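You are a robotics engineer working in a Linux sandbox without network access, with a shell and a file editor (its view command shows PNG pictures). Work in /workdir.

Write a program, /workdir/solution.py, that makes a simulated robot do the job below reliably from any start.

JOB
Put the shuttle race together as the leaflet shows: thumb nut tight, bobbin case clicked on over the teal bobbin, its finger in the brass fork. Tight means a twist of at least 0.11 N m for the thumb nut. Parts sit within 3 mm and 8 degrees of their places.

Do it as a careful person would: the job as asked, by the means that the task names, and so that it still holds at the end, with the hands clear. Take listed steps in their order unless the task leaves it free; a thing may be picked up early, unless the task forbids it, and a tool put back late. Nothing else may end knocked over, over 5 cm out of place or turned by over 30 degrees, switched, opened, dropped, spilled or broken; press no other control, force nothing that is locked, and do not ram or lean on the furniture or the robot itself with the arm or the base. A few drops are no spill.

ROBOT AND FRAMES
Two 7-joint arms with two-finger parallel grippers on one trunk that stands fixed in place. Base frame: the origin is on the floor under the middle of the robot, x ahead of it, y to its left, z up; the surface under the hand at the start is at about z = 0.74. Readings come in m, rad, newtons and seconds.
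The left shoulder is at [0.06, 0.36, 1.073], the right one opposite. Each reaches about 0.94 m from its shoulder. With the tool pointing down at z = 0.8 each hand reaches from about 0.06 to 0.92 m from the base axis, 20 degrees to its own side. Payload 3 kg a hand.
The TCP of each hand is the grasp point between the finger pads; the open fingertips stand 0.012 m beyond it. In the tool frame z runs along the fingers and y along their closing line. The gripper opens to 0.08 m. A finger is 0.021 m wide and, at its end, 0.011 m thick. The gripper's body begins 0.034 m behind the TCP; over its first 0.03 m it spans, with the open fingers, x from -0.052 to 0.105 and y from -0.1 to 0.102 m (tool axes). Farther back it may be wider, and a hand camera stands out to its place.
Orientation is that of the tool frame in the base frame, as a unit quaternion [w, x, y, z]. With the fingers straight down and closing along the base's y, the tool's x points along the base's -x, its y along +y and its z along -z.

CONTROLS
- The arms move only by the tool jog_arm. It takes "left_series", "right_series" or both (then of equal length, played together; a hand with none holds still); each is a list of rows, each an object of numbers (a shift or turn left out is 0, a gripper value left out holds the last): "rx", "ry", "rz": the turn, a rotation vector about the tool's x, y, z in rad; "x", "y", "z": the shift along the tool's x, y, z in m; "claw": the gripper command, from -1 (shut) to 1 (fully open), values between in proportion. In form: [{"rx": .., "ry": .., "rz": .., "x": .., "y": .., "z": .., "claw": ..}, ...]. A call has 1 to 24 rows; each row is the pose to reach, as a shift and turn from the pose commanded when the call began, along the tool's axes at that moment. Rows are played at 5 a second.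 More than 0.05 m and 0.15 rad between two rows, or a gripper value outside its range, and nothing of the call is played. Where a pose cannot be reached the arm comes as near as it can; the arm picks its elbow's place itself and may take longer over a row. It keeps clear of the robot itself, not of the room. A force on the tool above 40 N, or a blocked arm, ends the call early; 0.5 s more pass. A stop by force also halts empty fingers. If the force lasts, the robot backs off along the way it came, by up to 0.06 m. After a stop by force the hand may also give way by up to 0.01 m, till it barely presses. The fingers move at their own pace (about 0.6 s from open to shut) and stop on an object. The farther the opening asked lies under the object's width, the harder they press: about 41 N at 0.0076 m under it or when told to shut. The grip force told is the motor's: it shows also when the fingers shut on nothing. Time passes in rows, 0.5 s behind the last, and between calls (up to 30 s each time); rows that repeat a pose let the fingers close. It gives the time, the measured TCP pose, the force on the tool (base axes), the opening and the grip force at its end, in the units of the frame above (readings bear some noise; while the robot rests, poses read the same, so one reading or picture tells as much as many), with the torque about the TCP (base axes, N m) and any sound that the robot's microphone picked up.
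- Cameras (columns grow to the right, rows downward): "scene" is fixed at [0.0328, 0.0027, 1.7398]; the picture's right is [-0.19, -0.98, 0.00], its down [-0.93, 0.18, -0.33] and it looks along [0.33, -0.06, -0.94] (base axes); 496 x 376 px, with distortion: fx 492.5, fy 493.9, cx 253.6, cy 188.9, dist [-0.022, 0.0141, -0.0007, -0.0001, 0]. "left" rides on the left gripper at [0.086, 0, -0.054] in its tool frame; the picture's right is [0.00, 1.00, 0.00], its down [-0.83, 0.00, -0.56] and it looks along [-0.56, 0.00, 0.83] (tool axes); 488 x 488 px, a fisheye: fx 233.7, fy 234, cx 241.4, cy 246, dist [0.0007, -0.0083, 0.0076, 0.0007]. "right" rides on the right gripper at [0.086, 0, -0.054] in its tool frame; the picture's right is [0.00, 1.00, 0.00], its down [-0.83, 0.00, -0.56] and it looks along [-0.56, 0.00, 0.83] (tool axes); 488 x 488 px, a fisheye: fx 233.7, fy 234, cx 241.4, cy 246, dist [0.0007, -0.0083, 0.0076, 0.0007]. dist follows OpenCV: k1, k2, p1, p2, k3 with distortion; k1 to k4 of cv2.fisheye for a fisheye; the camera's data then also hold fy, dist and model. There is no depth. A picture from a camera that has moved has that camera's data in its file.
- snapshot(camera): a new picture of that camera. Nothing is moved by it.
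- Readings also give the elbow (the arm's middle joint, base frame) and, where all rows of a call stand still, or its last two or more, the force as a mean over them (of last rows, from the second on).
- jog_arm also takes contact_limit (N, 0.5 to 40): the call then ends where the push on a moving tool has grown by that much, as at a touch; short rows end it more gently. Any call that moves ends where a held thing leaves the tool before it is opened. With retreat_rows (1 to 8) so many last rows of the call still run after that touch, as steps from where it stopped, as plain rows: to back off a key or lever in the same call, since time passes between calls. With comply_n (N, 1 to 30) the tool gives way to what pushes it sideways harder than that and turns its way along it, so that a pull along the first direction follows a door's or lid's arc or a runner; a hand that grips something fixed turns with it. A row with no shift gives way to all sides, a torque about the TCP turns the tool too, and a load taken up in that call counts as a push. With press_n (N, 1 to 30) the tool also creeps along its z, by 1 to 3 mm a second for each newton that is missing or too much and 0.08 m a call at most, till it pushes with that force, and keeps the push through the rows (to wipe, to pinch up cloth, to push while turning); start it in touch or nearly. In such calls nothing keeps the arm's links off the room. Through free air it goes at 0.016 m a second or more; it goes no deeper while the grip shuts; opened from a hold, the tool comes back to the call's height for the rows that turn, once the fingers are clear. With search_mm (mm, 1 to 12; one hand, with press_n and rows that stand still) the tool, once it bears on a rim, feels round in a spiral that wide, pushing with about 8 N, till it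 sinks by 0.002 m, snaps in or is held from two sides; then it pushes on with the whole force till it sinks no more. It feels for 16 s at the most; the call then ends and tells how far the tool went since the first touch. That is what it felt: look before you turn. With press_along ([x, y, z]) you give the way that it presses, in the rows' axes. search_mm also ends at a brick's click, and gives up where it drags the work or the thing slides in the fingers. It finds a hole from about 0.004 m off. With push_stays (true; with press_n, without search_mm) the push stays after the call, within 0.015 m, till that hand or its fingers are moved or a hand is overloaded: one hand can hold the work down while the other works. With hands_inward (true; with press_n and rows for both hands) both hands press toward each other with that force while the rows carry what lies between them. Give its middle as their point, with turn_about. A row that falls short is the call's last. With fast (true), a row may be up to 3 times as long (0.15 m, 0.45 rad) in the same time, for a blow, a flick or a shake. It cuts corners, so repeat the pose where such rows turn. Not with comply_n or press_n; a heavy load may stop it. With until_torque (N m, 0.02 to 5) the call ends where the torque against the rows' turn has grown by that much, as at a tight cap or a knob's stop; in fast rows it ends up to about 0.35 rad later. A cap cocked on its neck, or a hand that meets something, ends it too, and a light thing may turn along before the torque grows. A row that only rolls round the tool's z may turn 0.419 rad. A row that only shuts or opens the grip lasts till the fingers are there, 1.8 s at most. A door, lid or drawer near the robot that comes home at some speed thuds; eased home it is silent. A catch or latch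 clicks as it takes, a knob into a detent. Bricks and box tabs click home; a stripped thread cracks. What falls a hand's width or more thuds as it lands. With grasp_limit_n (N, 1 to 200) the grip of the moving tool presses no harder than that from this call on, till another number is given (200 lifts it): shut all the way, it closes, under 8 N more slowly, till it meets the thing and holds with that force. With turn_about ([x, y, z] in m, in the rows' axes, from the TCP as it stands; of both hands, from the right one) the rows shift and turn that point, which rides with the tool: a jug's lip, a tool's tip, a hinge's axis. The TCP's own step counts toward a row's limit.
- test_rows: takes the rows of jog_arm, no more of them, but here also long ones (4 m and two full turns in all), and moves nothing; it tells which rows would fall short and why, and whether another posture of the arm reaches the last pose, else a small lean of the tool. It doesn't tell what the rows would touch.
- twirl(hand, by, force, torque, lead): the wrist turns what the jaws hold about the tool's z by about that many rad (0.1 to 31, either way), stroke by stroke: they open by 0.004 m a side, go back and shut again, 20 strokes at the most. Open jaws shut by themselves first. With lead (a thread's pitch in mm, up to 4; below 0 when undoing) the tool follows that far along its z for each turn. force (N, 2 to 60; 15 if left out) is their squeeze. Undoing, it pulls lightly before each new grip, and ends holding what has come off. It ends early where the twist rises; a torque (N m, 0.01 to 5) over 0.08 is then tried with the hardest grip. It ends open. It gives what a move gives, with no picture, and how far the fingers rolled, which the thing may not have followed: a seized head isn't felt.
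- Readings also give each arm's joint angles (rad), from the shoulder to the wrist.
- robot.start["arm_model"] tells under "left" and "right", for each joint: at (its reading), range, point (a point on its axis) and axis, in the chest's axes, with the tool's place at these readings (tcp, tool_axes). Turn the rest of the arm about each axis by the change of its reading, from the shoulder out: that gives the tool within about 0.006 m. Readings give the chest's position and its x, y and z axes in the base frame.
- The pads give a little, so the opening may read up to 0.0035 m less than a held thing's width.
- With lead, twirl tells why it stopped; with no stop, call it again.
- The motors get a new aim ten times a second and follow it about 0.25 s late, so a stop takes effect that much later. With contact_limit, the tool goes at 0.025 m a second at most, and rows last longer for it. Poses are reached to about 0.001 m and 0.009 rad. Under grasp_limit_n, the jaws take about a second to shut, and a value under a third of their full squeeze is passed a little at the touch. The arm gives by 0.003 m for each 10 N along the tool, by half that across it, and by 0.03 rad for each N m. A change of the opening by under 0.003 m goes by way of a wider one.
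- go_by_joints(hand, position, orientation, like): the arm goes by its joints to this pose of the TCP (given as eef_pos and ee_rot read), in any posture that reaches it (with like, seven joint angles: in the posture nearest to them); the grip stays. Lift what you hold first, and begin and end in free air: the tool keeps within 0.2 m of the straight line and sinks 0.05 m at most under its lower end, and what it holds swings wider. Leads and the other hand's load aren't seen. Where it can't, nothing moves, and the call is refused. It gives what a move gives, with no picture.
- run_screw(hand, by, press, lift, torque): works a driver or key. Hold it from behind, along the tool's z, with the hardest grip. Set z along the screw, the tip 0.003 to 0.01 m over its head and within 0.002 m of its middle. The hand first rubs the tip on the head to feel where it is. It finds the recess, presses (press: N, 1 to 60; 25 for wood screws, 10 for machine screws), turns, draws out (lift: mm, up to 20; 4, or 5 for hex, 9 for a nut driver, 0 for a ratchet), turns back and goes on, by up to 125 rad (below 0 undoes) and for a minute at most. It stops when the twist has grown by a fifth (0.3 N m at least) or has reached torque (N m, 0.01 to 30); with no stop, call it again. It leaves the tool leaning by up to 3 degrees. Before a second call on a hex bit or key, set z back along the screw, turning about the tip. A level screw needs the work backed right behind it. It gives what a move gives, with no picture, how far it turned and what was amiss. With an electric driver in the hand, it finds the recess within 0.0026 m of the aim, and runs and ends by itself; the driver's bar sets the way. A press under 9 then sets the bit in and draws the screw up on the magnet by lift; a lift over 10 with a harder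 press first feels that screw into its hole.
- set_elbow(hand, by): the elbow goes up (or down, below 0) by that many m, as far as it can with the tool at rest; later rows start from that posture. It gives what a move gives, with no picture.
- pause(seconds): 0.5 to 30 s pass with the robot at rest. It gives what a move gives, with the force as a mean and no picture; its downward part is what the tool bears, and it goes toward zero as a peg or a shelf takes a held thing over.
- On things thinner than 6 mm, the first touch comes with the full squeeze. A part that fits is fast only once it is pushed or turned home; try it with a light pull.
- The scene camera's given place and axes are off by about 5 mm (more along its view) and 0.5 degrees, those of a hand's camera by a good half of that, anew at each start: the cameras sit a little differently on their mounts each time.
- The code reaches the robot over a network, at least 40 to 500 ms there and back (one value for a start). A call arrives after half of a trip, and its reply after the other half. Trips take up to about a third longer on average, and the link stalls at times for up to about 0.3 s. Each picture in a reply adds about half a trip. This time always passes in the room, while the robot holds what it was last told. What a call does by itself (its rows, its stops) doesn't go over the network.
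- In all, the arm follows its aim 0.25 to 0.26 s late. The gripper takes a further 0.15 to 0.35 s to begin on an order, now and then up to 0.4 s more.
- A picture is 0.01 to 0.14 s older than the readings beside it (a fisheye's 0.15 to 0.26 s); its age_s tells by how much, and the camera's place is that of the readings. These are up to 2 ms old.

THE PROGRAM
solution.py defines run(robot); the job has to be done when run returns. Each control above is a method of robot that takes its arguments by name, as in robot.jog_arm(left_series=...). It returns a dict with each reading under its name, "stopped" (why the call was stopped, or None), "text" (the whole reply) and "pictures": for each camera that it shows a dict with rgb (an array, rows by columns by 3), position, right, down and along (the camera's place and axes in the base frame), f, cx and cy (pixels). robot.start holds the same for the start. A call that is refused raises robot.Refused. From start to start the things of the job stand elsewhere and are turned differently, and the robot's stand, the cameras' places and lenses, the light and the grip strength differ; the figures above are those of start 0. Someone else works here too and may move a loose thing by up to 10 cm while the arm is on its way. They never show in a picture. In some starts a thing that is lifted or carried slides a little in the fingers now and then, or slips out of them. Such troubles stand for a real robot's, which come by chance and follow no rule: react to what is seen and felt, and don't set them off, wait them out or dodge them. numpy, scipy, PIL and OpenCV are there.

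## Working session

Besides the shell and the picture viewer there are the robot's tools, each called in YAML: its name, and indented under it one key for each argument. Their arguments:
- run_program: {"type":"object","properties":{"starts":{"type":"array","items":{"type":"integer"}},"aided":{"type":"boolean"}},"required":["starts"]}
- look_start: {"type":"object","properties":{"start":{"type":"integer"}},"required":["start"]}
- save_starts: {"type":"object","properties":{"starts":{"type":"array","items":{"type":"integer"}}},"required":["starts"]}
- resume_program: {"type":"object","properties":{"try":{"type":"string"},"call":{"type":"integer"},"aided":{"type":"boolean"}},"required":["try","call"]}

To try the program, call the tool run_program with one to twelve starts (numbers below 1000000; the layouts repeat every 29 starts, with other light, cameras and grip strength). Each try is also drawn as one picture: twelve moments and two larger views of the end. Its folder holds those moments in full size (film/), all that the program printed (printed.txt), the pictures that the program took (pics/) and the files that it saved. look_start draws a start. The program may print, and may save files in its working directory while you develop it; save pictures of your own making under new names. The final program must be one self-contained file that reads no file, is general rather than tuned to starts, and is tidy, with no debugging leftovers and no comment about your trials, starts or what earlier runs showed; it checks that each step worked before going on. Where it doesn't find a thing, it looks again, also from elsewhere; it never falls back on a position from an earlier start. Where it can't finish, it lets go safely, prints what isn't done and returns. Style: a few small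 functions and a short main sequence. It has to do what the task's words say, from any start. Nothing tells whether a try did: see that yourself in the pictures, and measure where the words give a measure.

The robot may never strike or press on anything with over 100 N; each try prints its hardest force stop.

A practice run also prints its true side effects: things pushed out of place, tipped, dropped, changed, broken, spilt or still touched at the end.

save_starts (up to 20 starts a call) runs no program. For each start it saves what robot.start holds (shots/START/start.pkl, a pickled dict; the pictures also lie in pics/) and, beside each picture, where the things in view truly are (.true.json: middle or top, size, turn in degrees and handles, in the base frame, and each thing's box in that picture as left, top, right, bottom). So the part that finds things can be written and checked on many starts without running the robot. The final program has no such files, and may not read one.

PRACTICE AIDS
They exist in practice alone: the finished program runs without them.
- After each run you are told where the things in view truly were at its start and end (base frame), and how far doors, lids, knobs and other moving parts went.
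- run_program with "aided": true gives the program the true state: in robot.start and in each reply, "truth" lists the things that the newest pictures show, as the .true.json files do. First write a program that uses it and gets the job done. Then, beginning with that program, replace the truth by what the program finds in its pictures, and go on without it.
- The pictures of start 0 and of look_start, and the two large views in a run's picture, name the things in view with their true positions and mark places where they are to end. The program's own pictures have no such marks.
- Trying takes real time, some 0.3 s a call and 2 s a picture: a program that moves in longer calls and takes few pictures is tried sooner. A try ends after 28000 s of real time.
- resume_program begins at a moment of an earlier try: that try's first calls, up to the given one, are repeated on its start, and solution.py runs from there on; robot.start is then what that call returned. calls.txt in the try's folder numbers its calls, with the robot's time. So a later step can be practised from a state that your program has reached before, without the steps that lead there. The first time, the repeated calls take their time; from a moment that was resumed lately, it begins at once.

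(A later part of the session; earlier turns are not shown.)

```bash
cd /workdir; cat dev/c2_vision.py dev/c3_search.py
```

```text
# ---------------------------------------------------------------- pictures

FINGERS_ROW = 292    # the hand's own fingers fill its picture from this row on
# How much greener and redder than the table each thing is, and the tolerance.
STEEL, BRASS, GLINT, TEAL = (-1.9, -0.15, 0.9), (6.6, 8.4, 4), (3.8, 3.2, 1.4), (11, -7, 5)
TINTS = {'table': [(0, 0, 1)], 'tray': [(-0.5, 2.5, 2.1)], 'race': [STEEL], 'hook': [STEEL], 'bobbin': [STEEL, TEAL],
         'ring': [(-2.8, -3.7, 2)], 'nut': [BRASS, GLINT], 'case': [STEEL]}


def sample(image, pixels):
    return cv2.remap(image, pixels.astype(np.float32), None, cv2.INTER_CUBIC)


def disc(radius):
    return cv2.getStructuringElement(cv2.MORPH_ELLIPSE, (2 * radius + 1,) * 2)


def outline(points, size, margin):
    """Weights that give the mean over the area of these points less the mean over a band round it."""
    area = np.zeros(size, np.float32)
    area[tuple(np.clip(np.round(points), 0, np.array(size) - 1).astype(int).T)] = 1
    area = cv2.morphologyEx(area, cv2.MORPH_CLOSE, disc(1))
    band = cv2.dilate(area, disc(2 * margin)) - cv2.dilate(area, disc(margin // 2))
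    return area / area.sum() - band / band.sum()


class View:
    """A hand camera's picture. Its hand's mount corrects the camera's given place."""

    def __init__(self, picture, hand):
        self.picture, self.hand = picture, hand
        self.given = np.eye(4)
        self.given[:3] = np.c_[picture['right'], picture['down'], picture['along'], apply(hand.at, CAMERA)]
        bright, red, blue = cv2.split(cv2.cvtColor(picture['rgb'].astype(np.float32), cv2.COLOR_RGB2YCrCb))
        self.light = cv2.merge([cv2.GaussianBlur(channel, (0, 0), blur) * gain / np.median(bright)
                                for channel, blur, gain in ((bright, 0.5, 1), (red, 0.8, 4), (blue, 0.8, 4))])
        red, green, blue = cv2.split(np.log(cv2.GaussianBlur(picture['rgb'].astype(np.float32), (0, 0), 1) + 3))
        self.tint = cv2.merge([(green - (red + blue) / 2) / 0.05, (red - blue) / 0.16])
        self.fresh = np.ones(bright.shape, np.float32)

    @property
    def eye(self):
        return (self.given @ self.hand.mount)[:3, 3]

    def pixels(self, points, change=np.eye(4)):
        x, y, z = np.moveaxis(apply(inv(self.given @ self.hand.mount @ change), points), -1, 0)
        r, lens = np.hypot(x, y) + 1e-9, self.picture
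        angle = np.arctan2(r, z)
        scale = angle * np.polyval([*lens['dist'][3::-1], 1], angle ** 2) / r
        return np.stack([lens['f'] * x * scale + lens['cx'], lens['fy'] * y * scale + lens['cy']], -1)

    def shows(self, pixels, lowest=400):
        middle = (np.array(self.light.shape[1::-1]) - 1) / 2
        return (norm(pixels - middle, axis=-1) < middle.min() - 8) & (pixels[..., 1] < lowest)

    def sharpness(self, points):
        """How well the picture shows these points of a level surface."""
        sight = points - self.eye
        return 9e4 * (sight[..., 2] / (sight ** 2).sum(-1)) ** 2 * self.shows(self.pixels(points), FINGERS_ROW)

    def ignore(self, shape, T, others):
        """Leaves the edges of a known thing out of all later searches in this picture."""
        for pixel in self.pixels(apply(T, visible_edges(shape, T, self.eye, others)[:, :3])):
            cv2.circle(self.fresh, np.round(pixel).astype(int).tolist(), 1, 0, -1)

    @lru_cache(16)
    def coloured(self, name):
        """Where the picture has a colour of this thing."""
        return np.any([norm(self.tint - self.hand.table_tint - tint, axis=-1) < tolerance
                       for *tint, tolerance in TINTS[name]], 0).astype(np.float32)

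    def contrast(self, name, T):
        """How much more of a part's colour there is within its outline at this pose than round it (-1 to 1)."""
        pixels = self.pixels(apply(T, lattice(SHAPES[name], 0.7)))
        return (outline(pixels[:, ::-1], self.fresh.shape, 3) * self.coloured(name)).sum()

    def nearest_edge(self, pixels, normals, reach):
        """How far along each normal the nearest edge of the picture lies, and how distinct it is (0 to 1)."""
        t = np.arange(-reach - 1, reach + 1.01, 0.25)
        line = pixels[:, None] + t[:, None] * normals[:, None]
        half = 0.5 * normals[:, None, ::-1] * [1, -1]
        profile = (sample(self.light, line + half) + sample(self.light, line - half)) / 2
        slope, t = norm(profile[:, 4:] - profile[:, :-4], axis=-1), t[3:-3]
        before, here, after = slope[:, :-2], slope[:, 1:-1], slope[:, 2:]
        peaks = (here > before) & (here >= after)
        best = np.arange(len(pixels)), (peaks * here / (here + 0.15) * np.exp(-(t / reach) ** 2)).argmax(1)
        between = (before - after)[best] / np.minimum((before - 2 * here + after)[best], -1e-6)
        return t[best[1]] + np.clip(between, -1, 1) / 8, peaks[best] / (1 + (0.05 / (here[best] + 1e-6)) ** 2)


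def edge_equations(view, edge, T, reach, with_mount):
    """Per edge point: its change with the six numbers of the pose (and the mount), its error and its weight."""
    points = apply(T, edge[:, :3])
    pixels = view.pixels(points)
    tangent = view.pixels(apply(T, edge[:, :3] + edge[:, 3:])) - pixels
    length = norm(tangent, axis=1) + 1e-9
    normals = tangent[:, ::-1] * [1, -1] / length[:, None]
    error, weight = view.nearest_edge(pixels, normals, reach)
    nudges = [pose(*nudge) for nudge in np.eye(6) * 0.01]
    moved = [view.pixels(apply(T @ nudge, edge[:, :3])) for nudge in nudges]
    moved += [view.pixels(points, nudge) if with_mount else pixels for nudge in nudges]
    share = view.shows(pixels) * sample(view.fresh, pixels[None])[0].clip(0, 1) * length / length.max()
    return ((np.array(moved) - pixels) * normals).sum(-1).T / 0.01, error, weight * share, share


def fit(views, shape, T, give, others=(), reaches=(7, 6, 5, 4, 3, 2, 1.5, 1.5), with_mount=False):
    """Draws a shape's edges onto those of the pictures, from pose T on, which may give by so much in each of its
    six numbers. Returns the pose and the share of the edges that the pictures bear out."""
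    stiffness = 1 / np.r_[give, 3, 3, 3, 0.5, 0.5, 0.5] ** 2
    first, hand = T, views[0].hand
    for step, reach in enumerate(reaches):
        if step % 4 == 0:
            edges = [visible_edges(shape, T, view.eye, others) for view in views]
        rows = [edge_equations(view, edge, T, reach, with_mount) for view, edge in zip(views, edges) if len(edge)]
        if not rows:
            return T, 0
        change, error, weight, share = (np.concatenate(column) for column in zip(*rows))
        support = (weight * np.exp(-(error / 0.7) ** 2)).sum() / max(share.sum(), 20)
        weight = weight / (1 + (error / (0.3 * reach)) ** 2)
        so_far = np.r_[numbers(inv(first) @ T), numbers(hand.mount) * with_mount]
        delta = np.linalg.solve(change.T @ (change * weight[:, None]) + np.diag(stiffness),
                                change.T @ (weight * error) - stiffness * so_far)
        T = T @ pose(*delta[:6])
        hand.mount = hand.mount @ pose(*delta[6:])
    return T, support


def best_fit(views, shape, starts, give, others=()):
    return max((fit(views, shape, T, give, others) for T in starts), key=lambda result: result[1])


# ---------------------------------------------------------------- finding things

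def level_grid(middle, half, cell):
    x, y = np.meshgrid(*(m + np.arange(-h, h + 0.1, cell) for m, h in zip(middle, half)), indexing='ij')
    return np.stack([x, y, 0 * x + TABLE], -1)


def template(shape, rest, cell):
    """The level edges of a shape lying in this way, seen from above: places, directions and heights."""
    edge = visible_edges(shape, rest, np.array([0, 0, 400]))
    points, tangents = apply(rest, edge[:, :3]), edge[:, 3:] @ rest[:3, :3].T
    level = np.flatnonzero(abs(tangents[:, 2]) < 0.6)
    level = level[::max(round(cell), len(level) // 90)]
    return points[level] @ [1, 1j, 0], np.angle(tangents[level] @ [1, 1j, 0]), 2 * np.round(points[level, 2] / 2)


def edge_maps(view, points, mask):
    """How distinct the picture's edges within a mask are on a grid of points, for each of eight directions."""
    pixels = view.pixels(points)
    dx, dy = np.gradient(cv2.GaussianBlur(sample(view.light, pixels), (0, 0), 0.7), axis=(0, 1))
    edges = ((dy - 1j * dx) ** 2).sum(-1)
    edges *= sample(mask, pixels) * view.shows(pixels, FINGERS_ROW) / (abs(edges) + 0.03 ** 2)
    return [(edges * np.exp(-1j * np.pi * k / 4)).real.astype(np.float32) for k in range(8)]


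def sightings(view, bench, name, rests=(np.eye(4),), near=None):
    """The places at which a picture may show a thing, as (score, pose), the best first."""
    shape, far = bench.shapes[name], view.eye[2] - TABLE
    size = norm(creases(shape)[:, :2], axis=1).max() + 5
    cell = far / 125 * max(1, size / 30) ** 0.5
    middle, half = (view.eye + 0.35 * far * view.given[:3, 2], 0.75 * far) if near is None else (near[:3, 3], 35)
    grid, rim = level_grid(middle[:2], [half + size] * 2, cell), int(size / cell) + 1
    grid[..., 2] += bench.ground[bench.cells(grid)] * (name in SEATS)
    mask = cv2.dilate(cv2.morphologyEx(view.coloured(name), cv2.MORPH_OPEN, np.ones((2, 2))), disc(3))
    mask = np.maximum(mask, 0.4) * view.fresh
    maps = lru_cache(None)(lambda z: edge_maps(view, grid + [0, 0, z], mask))
    spots, found = grid[rim:-rim, rim:-rim], []
    for rest in rests:
        places, directions, heights = template(shape, rest, cell)
        count = 1 if name in ROUND and lean(rest) == 0 else int(4 * abs(places).max() / cell)
        scores, body = np.zeros((count, *spots.shape[:2]), np.float32), apply(rest, lattice(shape))
        colour = sample(view.coloured(name), view.pixels(grid + [0, 0, np.percentile(body[:, 2], 70)]))
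        for score, turn in zip(scores, np.arange(count) * 2 * np.pi / count):
            cells = np.round(places * np.exp(1j * turn) / cell) + rim * (1 + 1j)
            for at, k, z in zip(cells, np.round((directions + turn) * 8 / np.pi).astype(int) % 8, heights):
                score += maps(z)[k][int(at.real):, int(at.imag):][:len(score), :len(score)] / len(places)
            if name in SEATS:
                weights = outline(apply(pose(rz=np.degrees(turn)), body)[:, :2] / cell + rim + 4, (2 * rim + 9,) * 2, 2)
                score += 0.4 * cv2.filter2D(colour, -1, weights)[rim:-rim, rim:-rim]
        scores *= bench.open[bench.cells(spots)]
        peaks = scores == ndimage.maximum_filter(scores, (count // 8 + 1, *[int(14 / cell)] * 2), mode='wrap')
        found += [(scores[k, i, j], pose(*spots[i, j], rz=360 * k / count) @ rest)
                  for k, i, j in np.argwhere(peaks & (scores > max(0.2, 0.6 * scores.max())))]
    return sorted(found, key=lambda sighting: -sighting[0])


def spots_seen(views, bench, name, taken=(), rests=(np.eye(4),)):
    """The sightings of a thing in pictures from afar, one for each place, the best first."""
    found = [(score * min(1, view.sharpness(T[:3, 3]) / 0.3), T)
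             for view in views for score, T in sightings(view, bench, name, rests)]
    spots = []
    for score, T in sorted(found, key=lambda sighting: -sighting[0]):
        if all(apart(T, other) > 18 for other in [*taken, *(spot for _, spot in spots)]):
            spots.append((score, T))
    return spots[:8]


class Bench:
    """The hands, what stands on the table, and maps of its height in cells of 1 mm."""

    CORNER, SIZE = np.array([200, -700]), (804, 1304)

    def __init__(self, robot):
        self.shapes, self.poses, self.sounds, self.to_fit = dict(SHAPES), {}, [], list(SEATS)
        self.hands = [Hand(robot, side, self.sounds) for side in ('left', 'right')]
        self.tall, self.open = np.zeros(self.SIZE, np.float32), np.ones(self.SIZE, np.float32)
        self.redraw()

    def cells(self, points):
        index = np.clip(np.round(points[..., :2] - self.CORNER), 0, np.array(self.SIZE) - 1).astype(int)
        return index[..., 0], index[..., 1]

    def read(self, heights, points):
        return TABLE + heights[self.cells(points)]

    def heights(self, names):
        heights = np.zeros(self.SIZE, np.float32)
        for name in set(names) & set(self.poses):
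            points = apply(self.poses[name], lattice(self.shapes[name]))
            np.maximum.at(heights, self.cells(points), points[:, 2] + 0.5 - TABLE)
        return cv2.morphologyEx(heights, cv2.MORPH_CLOSE, np.ones((3, 3)))

    def redraw(self):
        """solid: tray and race. ground: the same without rims and pins. near, wide: everything, with margins."""
        self.solid, things = self.heights(('tray', 'race')), self.heights(self.poses)
        self.ground = cv2.morphologyEx(self.solid, cv2.MORPH_OPEN, np.ones((17, 17)))
        self.near = np.maximum(self.tall, sum(cv2.dilate(things, disc(margin)) for margin in (1, 2, 4)) / 3)
        self.wide = np.maximum(self.tall, cv2.dilate(things, np.ones((45, 45))))

    def build_in(self, name):
        """From now on the part counts as a piece of the race."""
        del self.poses[name]
        self.to_fit.remove(name)
        self.shapes['race'] += seated(name)
        self.redraw()

    def depth(self, points, wide=False):
        """How deep these points would be in something."""
        return self.read(self.wide if wide else self.near, points) - points[:, 2]

    def headroom(self, points):
        """How far these points must rise to pass over everything, also over a part that is not on the map."""
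        return max(self.depth(points, wide=True).max() + 8, TABLE + 21 - points[:, 2].min())

    def overlap(self, points, wide=False):
        return np.maximum(self.depth(points, wide), 0).sum()

    def map_tall_things(self, views):
        """Any large patch that hides the table is taken to rise steeply from its front edge on.
        tall: that height. open: where a part may lie. room: how far the table is bare all round."""
        grid = level_grid((600, -50), (400, 650), 4)
        weights = [view.sharpness(grid) for view in views]
        votes = sum(weight * sample(view.coloured('table'), view.pixels(grid)) for view, weight in zip(views, weights))
        bare = ndimage.binary_opening(votes > sum(weights) / 2, disc(3))
        bare |= self.read(cv2.dilate(self.heights(['tray']), np.ones((31, 31))), grid) > TABLE
        labels, _ = ndimage.label(bare)
        bare = labels == np.bincount(labels[bare]).argmax()
        hidden = ndimage.binary_opening(~bare & (bare.cumsum(0) + ~bare.any(0) > 0), np.ones((11, 11)))
        labels, _ = ndimage.label(hidden)
        hidden &= np.bincount(labels.ravel())[labels] > 1200
        rows = np.arange(len(grid))[:, None]
        tall = np.minimum(1.7 * 4 * (rows - np.maximum.accumulate(rows * ~hidden)), 270)
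        on_table = np.roll(bare.cumsum(0) > 0, -11, 0) & (tall < 60)
        self.tall, self.open, self.room = (np.kron(cells, np.ones((4, 4))).astype(np.float32) for cells in (
            cv2.dilate(tall, np.ones((7, 11))), on_table, 4 * ndimage.distance_transform_edt(bare)))
        self.redraw()

    def take_stock(self, views, race):
        """Where the loose parts seem to lie, no two in one place."""
        on_race = [race @ pose(x, y) for x in range(-50, 51, 20) for y in range(-30, 31, 20)]
        self.spots = {name: spots_seen(views, self, name, on_race)[:4] for name in SEATS}
        choices = [spots + [(0, None)] for spots in self.spots.values()]

        def merit(choice):
            places = [T for _, T in choice if T is not None]
            return sum(score for score, _ in choice) - sum(apart(A, B) < 18 for A, B in product(places, places) if A is not B)

        for name, (_, T) in zip(SEATS, max(product(*choices), key=merit)):
            if T is not None:
                self.poses[name] = T
        self.redraw()

    def resting(self, name, T):
        """The pose in which a part would come to rest on the tray or the race if let down from this one."""
        points = apply(T, creases(SHAPES[name])[:, :3])
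        middle = apply(T, lattice(SHAPES[name]).mean(0))
        rise = np.c_[np.ones(len(points)), points[:, :2] - middle[:2]]
        z, a, b = linprog([1, 0, 0], -rise, points[:, 2] - self.read(self.solid, points),
                          bounds=[(None, None), (-0.4, 0.4), (-0.4, 0.4)]).x
        return pose(*middle + [0, 0, z], np.degrees(b), -np.degrees(a)) @ pose(*-middle) @ T


def learn_table_tint(views):
    grid = level_grid((520, 0), (70, 450), 6)
    views[0].hand.table_tint = np.median(np.vstack(
        [sample(view.tint, view.pixels(grid))[view.sharpness(grid) > 0.03] for view in views]), 0)
```

```bash
cd /workdir; cat dev/c4_hand.py dev/c5_look.py
```

```text
# ---------------------------------------------------------------- hands

class Trouble(Exception):
    """A step did not work."""


TIP = 12                             # the fingertips stand this far beyond the TCP
CAMERA = np.array([86.0, 0, -54])    # in the tool frame
BODY = np.array([(x, y, z) for x, z in ((-52, -80), (-52, -44), (-30, -34), (0, -34), (35, -34))
                 for y in np.linspace(-102, 102, 13)]
                + [(x, y, z) for x, z in ((60, -34), (85, -44), (106, -56), (-60, -160), (-100, -260), (100, -260))
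                   for y in (-25, 0, 25)])


def hull(opening):
    """Points on the outside of fingers, hand and wrist, in the tool frame."""
    tips = [(x, side * (opening / 2 + y), z) for x in (-10, -5, 0, 5, 10) for side in (-1, 1)
            for y, z in ((0, TIP), (4, TIP), (8, TIP), (12, TIP), (18, -6))]
    return np.vstack([BODY, tips])


def fingers(opening):
    return tuple(box(-9, 9, y, y + 14.5, -34, TIP) for y in (opening / 2, -opening / 2 - 14.5))


class Hand:
    """An arm, the pose it was last told (aim), the pose it has (at), and the part it holds at pose hold."""

    def __init__(self, robot, side, sounds):
        self.robot, self.side, self.sign = robot, side, 1 if side == 'left' else -1
        self.shoulder, self.home = np.array([60, 360 * self.sign]), pose(420, 360 * self.sign, 1380) @ DOWN
        self.mount, self.part, self.hold, self.sounds, self.misses = np.eye(4), None, None, sounds, []
        self.read(robot.start)
        self.aim = self.at

    def read(self, reply):
        w, x, y, z = reply[self.side + '_ee_rot']
        self.at = pose(*1000 * np.array(reply[self.side + '_eef_pos']),
                       *Rotation.from_quat([x, y, z, w]).as_rotvec(degrees=True))
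        self.width = 1000 * reply[self.side + '_gripper_width']
        self.swivel = reply[self.side + '_joint angles'][2]
        self.stopped = reply.get('stopped') or ''
        self.sounds += [reply['heard']] if reply.get('heard') else []
        CLOCK[:] = reply.get('time_s', 0), reply  # DEV
        if reply.get('heard'): log('  heard', reply['heard'])  # DEV
        if 'out of reach' in reply['text']: log('  SHORT', self.side, self.at[:3, 3], self.roll(self.at), np.array(reply[self.side + '_joint angles']), reply['text'].split('as the arm can')[1][:120].split('\n')[0])  # DEV

    @property
    def parked(self):
        return apart(self.aim, self.home) < 20

    def rest(self):
        """Waits till the arm stands still."""
        for _ in range(5):
            before = self.at
            self.read(self.robot.pause(seconds=0.5))
            if norm((self.at - before)[:3, 3]) < 0.3:
                break

    def look(self):
        """A picture at rest. The aim is drawn towards the measured pose, so that the two do not drift apart."""
        self.rest()
        drift = numbers(inv(self.aim) @ self.at)
        self.aim = self.aim @ pose(*drift * np.where(abs(drift) > 2, 0.8, 0.35))
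        view = View(self.robot.snapshot(camera=self.side)['pictures'][self.side], self)
        keep(view, aim=self.aim)  # DEV
        return view

    def bodies(self):
        """What the hand itself hides from its camera."""
        return [(fingers(self.width), self.at)] + ([(SHAPES[self.part], self.at @ self.hold)] if self.part else [])

    def jog(self, goals, opening=None, **options):
        """One call through these poses. Tells whether it got to the last."""
        rows = []
        for goal in goals:
            step = numbers(inv(self.aim) @ goal)
            rows.append(dict(zip(('x', 'y', 'z', 'rx', 'ry', 'rz'), [*step[:3] / 1000, *np.radians(step[3:])])))
            if opening is not None:
                rows[-1]['claw'] = min(opening, 80) / 40 - 1
        try:
            self.read(self.robot.jog_arm(**{self.side + '_series': rows}, **options))
        except self.robot.Refused as refusal:
            raise Trouble(refusal)
        if not self.stopped and norm(numbers(inv(goals[-1]) @ self.at)) > 10:
            self.rest()
        arrived = not self.stopped and norm(numbers(inv(goals[-1]) @ self.at)) < 10
        way = (goals[-1] - self.aim)[:3, 3]
        on_line = pose(*way * (way @ (self.at - goals[-1])[:3, 3]) / max(way @ way, 1e-6)) @ goals[-1]
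        straight = 'on the row' in self.stopped and norm(numbers(inv(on_line) @ self.at)) < 5
        self.aim = goals[-1] if arrived else on_line if straight else self.at
        if not arrived and not straight and 'torque grew' not in self.stopped: log('  jog', self.stopped[:110], numbers(inv(goals[-1]) @ self.at), options, 'at', numbers(self.at @ DOWN), CLOCK[1][self.side + '_wrist_force'])  # DEV
        return arrived

    def follow(self, path, opening=None, **options):
        return all(self.jog(path[first:first + 24], opening, **options) for first in range(0, len(path), 24))

    def move(self, goal, opening=None, step=30, **options):
        """Straight to a pose nearby."""
        change = numbers(inv(self.aim) @ goal)
        count = int(max(norm(change[:3]) / step, norm(change[3:]) / 7)) + 1
        return self.follow([self.aim @ pose(*change * (i + 1) / count) for i in range(count)], opening, **options)

    def grip(self, opening, **options):
        if not self.jog([self.aim] * 3, opening, **options):
            self.jog([self.aim] * 3, opening, **options)

    def bearing(self, T):
        """The tool's heading at this place with the wrist in the middle of its range."""
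        return np.degrees(np.arctan2(*(T[:2, 3] - self.shoulder)[::-1])) - 45 * self.sign

    def roll(self, T):
        """How far the wrist is turned at this pose from the middle of its range."""
        return wrap(np.degrees(np.arctan2(-T[0, 1], T[1, 1])) - self.bearing(T))

    def above(self, spot, height, roll):
        """The pose with the fingers straight down at this height over the table, and the wrist at this roll."""
        return pose(*spot[:2, 3], TABLE + height, rz=self.bearing(spot) + roll) @ DOWN

    def stretch(self, points):
        """By how much these points are too near or too far for easy work."""
        return np.maximum(abs(norm(points[..., :2] - self.shoulder, axis=-1) - 540) - 190, 0)

    def strain(self, T):
        """The cost of a pose near the ends of the arm's reach or of the wrist's range."""
        stretch, roll = self.stretch(apply(T, np.array([0, 0, -250]))), abs(self.roll(T))
        return max(stretch - 15, 0) ** 2 / 120 + max(roll - 130, 0) ** 2 / 10 + roll / 200

    def in_reach(self, T):
        out = T[:2, 3] - self.shoulder
        return pose(*out * (np.clip(norm(out), 305, 770) / norm(out) - 1)) @ T

    def unwind(self):
        """Rises and goes home in the posture of the start."""
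        self.move(pose(z=TABLE + 400 - self.aim[2, 3]) @ self.aim)
        with suppress(self.robot.Refused):
            self.read(self.robot.go_by_joints(hand=self.side, position=list(self.home[:3, 3] / 1000), orientation=[0, 0, 1, 0],
                                              like=list(self.robot.start[self.side + '_joint angles'])))
        log('  unwind', self.side, numbers(self.at), np.array(CLOCK[1][self.side + '_joint angles']), CLOCK[1]['text'][:150].split('time_s')[0])  # DEV
        self.aim = self.at

    def travel(self, goal, bench, opening=None):
        """Parks the other hand. Then up, across and down; a part is carried low and with a light touch."""
        for other in bench.hands:
            if other is not self and not other.parked and goal is not self.home:
                other.travel(other.home, bench)
        if abs(self.swivel) > 1.3 and not self.part:
            self.unwind()
        start, shift, path = self.aim, (goal - self.aim)[:3, 3], []
        turn = self.roll(goal) + self.bearing(goal) - self.roll(start) - self.bearing(start)
        tilt = numbers(inv(pose(rz=turn) @ start) @ goal)[3:]
        for part in np.linspace(0, 1, int(max(norm(shift) / (20 if self.part else 36), (abs(turn) + norm(tilt)) / 8)) + 2):
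            T = pose(rz=turn * part) @ start @ pose(0, 0, 0, *tilt * part)
            T[:3, 3] = start[:3, 3] + shift * part
            path.append(self.in_reach(T))
        body = np.vstack([hull(self.width), hull(opening or self.width)]
                         + ([apply(self.hold, creases(SHAPES[self.part])[::8, :3])] if self.part else []))
        clear = [T[2, 3] + bench.headroom(apply(T, body)) for T in path]
        if self.part:
            levels = ndimage.maximum_filter1d(clear, 3)
        else:
            levels = [max(T[2, 3], *clear, min(max(start[2, 3], goal[2, 3]), TABLE + 120)) for T in path]
        path = [start, *(pose(z=level - T[2, 3]) @ T for T, level in zip(path, levels)), goal]
        rows = [A + (B - A) * part for A, B in zip(path, path[1:])
                for part in np.linspace(0, 1, int(norm((B - A)[:3, 3]) / 45) + 2)[1:]]
        if not self.follow(rows, opening, **{'contact_limit': 8} if self.part else {}):
            raise Trouble(self.stopped or 'the hand did not get where it was sent')
        if abs(self.swivel) > 0.4:
            before = self.at, np.array(CLOCK[1][self.side + '_joint angles']), CLOCK[0]  # DEV
            self.read(self.robot.set_elbow(hand=self.side, by=0.3))
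            log('  elbow', before[1], np.array(CLOCK[1][self.side + '_joint angles']), (self.at - before[0])[:3, 3], CLOCK[0] - before[2], CLOCK[1]['text'][:150].split('time_s')[0].replace('\n', ' '))  # DEV


def hand_for(bench, spot):
    """The hand that reaches this spot, if possible the race as well, and is at work already."""
    return min(bench.hands, key=lambda hand: 3 * hand.stretch(spot[:3, 3]) + hand.stretch(bench.poses['race'][:3, 3])
               + 5 * hand.parked)


# ---------------------------------------------------------------- looking

FLAT = (4, 4, 0.005, 0.005, 0.005, 9)  # how far a thing that stands on level ground may be from where it seems to be
ASKEW = (4, 4, 5, 8, 8, 9)
SURVEY = [(520, 340, 1080, 0), (520, 110, 1080, 0), (320, 110, 970, 10), (320, 340, 970, 10)]


def survey(bench):
    """Eight pictures of the whole table."""
    views = []
    for hand in bench.hands:
        for x, y, z, tilt in SURVEY:
            hand.travel(pose(x, y * hand.sign, z, ry=tilt) @ DOWN @ pose(*-CAMERA), bench, 80)
            views.append(hand.look())
        learn_table_tint(views[-4:])
    map_table(views, bench)
    return views


def map_table(views, bench):
    """Finds the tray and the tall things."""
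    starts = [T @ pose(rz=turn) for _, T in spots_seen(views, bench, 'tray')[:4] for turn in (0, 180)]
    starts += [bench.poses['tray']] if 'tray' in bench.poses else []
    if starts:
        bench.poses['tray'], support = best_fit(views, SHAPES['tray'], starts, (9, 9, *FLAT[2:]))
        log('tray', support, err('tray', bench.poses['tray']))  # DEV
    bench.map_tall_things(views)


def look_at(hand, bench, spot, ahead=65, height=125, rolls=range(-130, 131, 10)):
    """A picture with the spot at this x of the tool and so far under the camera, or as near to that as there is room."""
    def cost(T):
        overlap = bench.overlap(apply(pose(z=-10) @ hand.in_reach(T), hull(80)))
        return hand.strain(T) + overlap + abs(hand.roll(T) - hand.roll(hand.aim)) / 100 + T[2, 3] / 10

    goal = min((hand.above(spot, height + higher, roll) @ pose(-ahead, 0, -CAMERA[2])
                for roll in rolls for higher in (0, 25, 50, 90)), key=cost)
    hand.travel(hand.in_reach(goal), bench, None if hand.part else 80)
    return hand.look()


def follow_up(view, bench):
    """Corrects the poses of tray and race from a close picture. Tells whether the race was seen at its place."""
    seen = set()
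    for name, reach in ('tray', 190), ('race', 130):
        if name in bench.poses and norm(bench.poses[name][:2, 3] - view.eye[:2]) < reach:
            T, support = fit([view], bench.shapes[name], bench.poses[name], FLAT, view.hand.bodies())
            log('   follow', name, support, numbers(inv(bench.poses[name]) @ T)[[0, 1, 5]], err(name, T))  # DEV
            if support > 0.25:
                bench.poses[name] = T
                seen.add(name)
    if 'race' in seen:
        view.ignore(bench.shapes['race'], bench.poses['race'], view.hand.bodies())
    bench.redraw()
    return 'race' in seen


def race_in(view, bench):
    """The race as a picture from above shows it, at whatever height it seems to be."""
    found = sightings(view, bench, 'race')
    if not found:
        return None, 0
    starts = [found[0][1] @ pose(z=z, rz=turn) for z in (-6, 0, 6) for turn in (0, 180)]
    return best_fit([view], bench.shapes['race'], starts, (4, 4, 4, 0.5, 0.5, 9))


def calibrate(hand, bench, spot):
    """Finds the race, and how the camera sits on the hand, from pictures on three sides. Tells whether they agree."""
    hand.mount, views, seen = np.eye(4), [], []
    for roll in -110, 0, 110:
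        views.append(look_at(hand, bench, spot, 75, 135, range(roll - 30, roll + 31, 10)))
        spot, support = race_in(views[-1], bench)
        log('race', hand.side, support, err('race', spot))  # DEV
        if support < 0.3:
            return False
        seen.append(spot[:3, 3] - [0, 0, TABLE])
        bench.poses['race'] = spot
        bench.redraw()
    x, y, *shift = np.linalg.lstsq(np.vstack([np.c_[np.eye(3, 2), -view.given[:3, :3]] for view in views]),
                                   np.concatenate(seen), rcond=None)[0]
    hand.mount = pose(*shift)
    views.append(look_at(hand, bench, spot, 0, 135))
    race, _ = best_fit(views, SHAPES['race'], [pose(x, y, TABLE, rz=heading(spot) + turn) for turn in (0, 180)], FLAT)
    for _ in range(2):
        race, support = fit(views, SHAPES['race'], race, FLAT, reaches=(4, 3, 3, 2, 2, 1.5, 1.5), with_mount=True)
    log('mount', np.array(shift), numbers(hand.mount), support, err('race', race))  # DEV
    bench.poses['race'] = race
    return support > 0.35 and norm(shift) < 15


def get_bearings(bench):
    """Maps the table, finds the race and the parts, and calibrates the hands' cameras."""
    for _ in range(3):
        with suppress(Trouble):
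            views = survey(bench)
            for _, spot in spots_seen(views, bench, 'race')[:1] * 2:
                if all(calibrate(hand, bench, bench.poses.get('race', spot)) for hand in bench.hands[::-1]):
                    map_table(views, bench)
                    return bench.take_stock(views, spot)
        bench.poses.pop('race', None)
    raise Trouble('the race is not to be seen')


def watch_race(hand, bench):
    """A picture from where the hand is, if the race is still under it. Else finds the race again and gives None."""
    view = hand.look()
    if follow_up(view, bench):
        return view
    for height in 220, 320:
        race, support = race_in(look_at(hand, bench, bench.poses['race'], 30, height), bench)
        if support > 0.2:
            race, support = race_in(look_at(hand, bench, race, 75, 140), bench)
            log('race anew', support, err('race', race))  # DEV
            if support > 0.3:
                bench.poses['race'] = pose(*race[:2, 3], TABLE, rz=heading(race))
                bench.redraw()
                return None
    raise Trouble('the race is not to be seen')


# The ways in which a part can lie other than upright: how far it is tipped, and how it is turned about its axis.
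LEANING = [(38, spin) for spin in (0, 90, 180, 270)]
TIPPED = {'bobbin': [(38, 0), (90, 0)], 'nut': [(38, 0), (93, 0), (180, 0)], 'ring': LEANING,
          'hook': LEANING + [(90, 180), (125, 0), (187, 0)], 'case': LEANING + [(90, 0), (90, 115), (90, -115), (135, 90), (135, -90)]}


PLAIN = 0.62    # the merit of a fit that leaves no doubt


def best(results):
    return max(results, key=lambda result: result[0])


def judge(views, bench, name, start, give=ASKEW):
    """Fits a part from this pose on: (merit, pose). Edges and colour count for it, an unlikely pose against it."""
    T, support = fit(views, SHAPES[name], start, give, [(bench.shapes['race'], bench.poses['race'])])
    points, seat = apply(T, creases(SHAPES[name])[:, :3]), bench.poses['race'] @ SEATS[name]
    sunk = (bench.read(bench.ground, points) - points[:, 2]).max()
    afloat = (points[:, 2] - bench.read(bench.solid, points)).min()
    unlikely = 0.03 * (give is ASKEW) + 0.03 * (lean(T) > 30) * max(sunk - 1.5, 0.5) + 0.015 * max(afloat - 2, 0)
    in_seat = give is FLAT and apart(T, seat) < 2.7 and abs(T - seat)[2, 3] < 0.1
    few_edges = name == 'nut' and abs(lean(T) - 90) < 12
    colour = np.mean([view.contrast(name, T) for view in views])
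    return support + (0.42 if few_edges else 0.3) * colour + 0.1 * in_seat - unlikely, T


def raised(T, view, height):
    """The pose that is so much higher on the camera's line of sight."""
    sight = view.eye - T[:3, 3]
    return pose(*height * sight / sight[2]) @ T


def middle(name, T):
    return pose(*apply(T, lattice(SHAPES[name]).mean(0)))


def shaken(name, T, view):
    """Poses round about this one, and those that are easily taken for it."""
    about = middle(name, T)
    turns = [*np.eye(3) * 14, *np.eye(3) * -14, (0, 0, 90), (0, 0, 180), (0, 0, -90)]
    spins = [] if name in ROUND else range(45, 360, 45)
    return ([about @ pose(0, 0, 0, *turn) @ inv(about) @ T for turn in turns] + [T @ pose(rz=spin) for spin in spins]
            + [T, raised(T, view, 9)])


def best_apart(results, count):
    """The best few poses that differ clearly."""
    poses = []
    for _, T in sorted(results, key=lambda result: -result[0]):
        if len(poses) < count and all(norm(numbers(inv(T) @ other)) > 6 for other in poses):
            poses.append(T)
    return poses


def standing(views, bench, name, spot):
    """Fits of a part that stands near this spot on either face: level, resting on something, or higher up."""
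    seat = bench.poses['race'] @ SEATS[name]
    starts = [spot] + [seat] * int(apart(spot, seat) < 30) + [T for _, T in sightings(views[0], bench, name, near=spot)[:3]]
    starts += [T @ pose(rz=180) for T in starts if name == 'ring']
    results = [judge(views, bench, name, T, FLAT) for T in starts if lean(T) < 30]
    starts += [T @ lying(name, 180, 180, centred=False) for T in starts if name not in ('bobbin', 'ring')]
    return results + [judge(views, bench, name, start) for T in starts
                      for start in (bench.resting(name, T), raised(T, views[0], 7))]


def recognise(views, bench, name, spot):
    """The likeliest pose of a part near this spot, as (merit, pose). Unless it plainly stands there, every way of
    lying is tried and the best fits are shaken. It has no merit where another part fits better."""
    results = standing(views, bench, name, spot)
    STAGES[:] = [best(results)]  # DEV
    if best(results)[0] > PLAIN:
        return best(results)
    ways, place = [lying(name, *way) for way in TIPPED[name]], middle(name, best(results)[1])
    starts = [T for _, T in sightings(views[0], bench, name, ways, spot)[:12]]
    starts += [place @ pose(rz=turn) @ way for turn in range(0, 360, 30) for way in ways]
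    results += [judge(views, bench, name, bench.resting(name, T)) for T in starts]
    STAGES.append(best(results))  # DEV
    for _ in range(3):
        results += [judge(views, bench, name, start) for T in best_apart(results, 2) for start in shaken(name, T, views[0])]
        STAGES.append(best(results))  # DEV
    merit, T = best(results)
    for other in bench.to_fit[1:] if merit < PLAIN else ():
        rival, where = best(standing(views, bench, other, spot))
        if rival > max(merit, 0.5) and apart(middle(other, where), middle(name, T)) < 12:
            STAGES.append((-rival, T))  # DEV
            return 0, T
    return merit, T


STAGES = []  # DEV
def inspect(bench, name, spot, again=True):
    """The pose of a part near this spot, from a picture from above and one from aside; None if it is not there."""
    hand, views = hand_for(bench, spot), []
    for ahead in 65, 10:
        views.append(look_at(hand, bench, spot, ahead))
        follow_up(views[-1], bench)
    merit, T = recognise(views, bench, name, spot)
    log('inspect', hand.side, name, [(round(s, 2), round(lean(R))) for s, R in STAGES], err(name, T))  # DEV
    if again and 0.33 < merit < PLAIN and apart(T, spot) > 15:
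        return inspect(bench, name, T, again=False)
    if merit < (0.53 if name == 'nut' else 0.45):
        return None
    if name in ROUND or lean(T) > 30:
        return T
    return best_fit(views, SHAPES[name], [T @ pose(rz=turn) for turn in (-7, 0, 7)], ASKEW if lean(T) > 0.1 else FLAT,
                    [(bench.shapes['race'], bench.poses['race'])])[0]


def likely_spots(bench, name, last):
    """Where to look for a part: where it was last seen, round about there, where else it seemed to be, anywhere."""
    tried, rests = [], [np.eye(4)] + [lying(name, 90)] * (name in ROUND)
    if last is not None:
        yield last
        with suppress(Trouble):
            view = look_at(hand_for(bench, last), bench, last, 0, 260)
            follow_up(view, bench)
            tried = [T for _, T in spots_seen([view], bench, name, [last], rests)[:3]]
        yield from tried
        tried.append(last)
    yield from (T for _, T in bench.spots[name] if all(apart(T, other) > 18 for other in tried))
    for _ in range(2):
        yield bench.poses['race'] @ SEATS[name]
        yield from (T for _, T in spots_seen(survey(bench), bench, name, (), rests)[:5])


def locate(bench, name):
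    """Finds a part. Another part that was taken to lie there is now looked for at this one's old place."""
    last = bench.poses.pop(name, None)
    for spot in likely_spots(bench, name, last):
        T = None
        with suppress(Trouble):
            T = inspect(bench, name, spot)
        if T is not None:
            for mistaken in [other for other in SEATS if other in bench.poses and apart(bench.poses[other], T) < 14]:
                bench.poses[mistaken] = T if last is None else last
            bench.redraw()
            bench.poses[name] = T
            log('located', name, err(name, T))  # DEV
            return T
    return None
```

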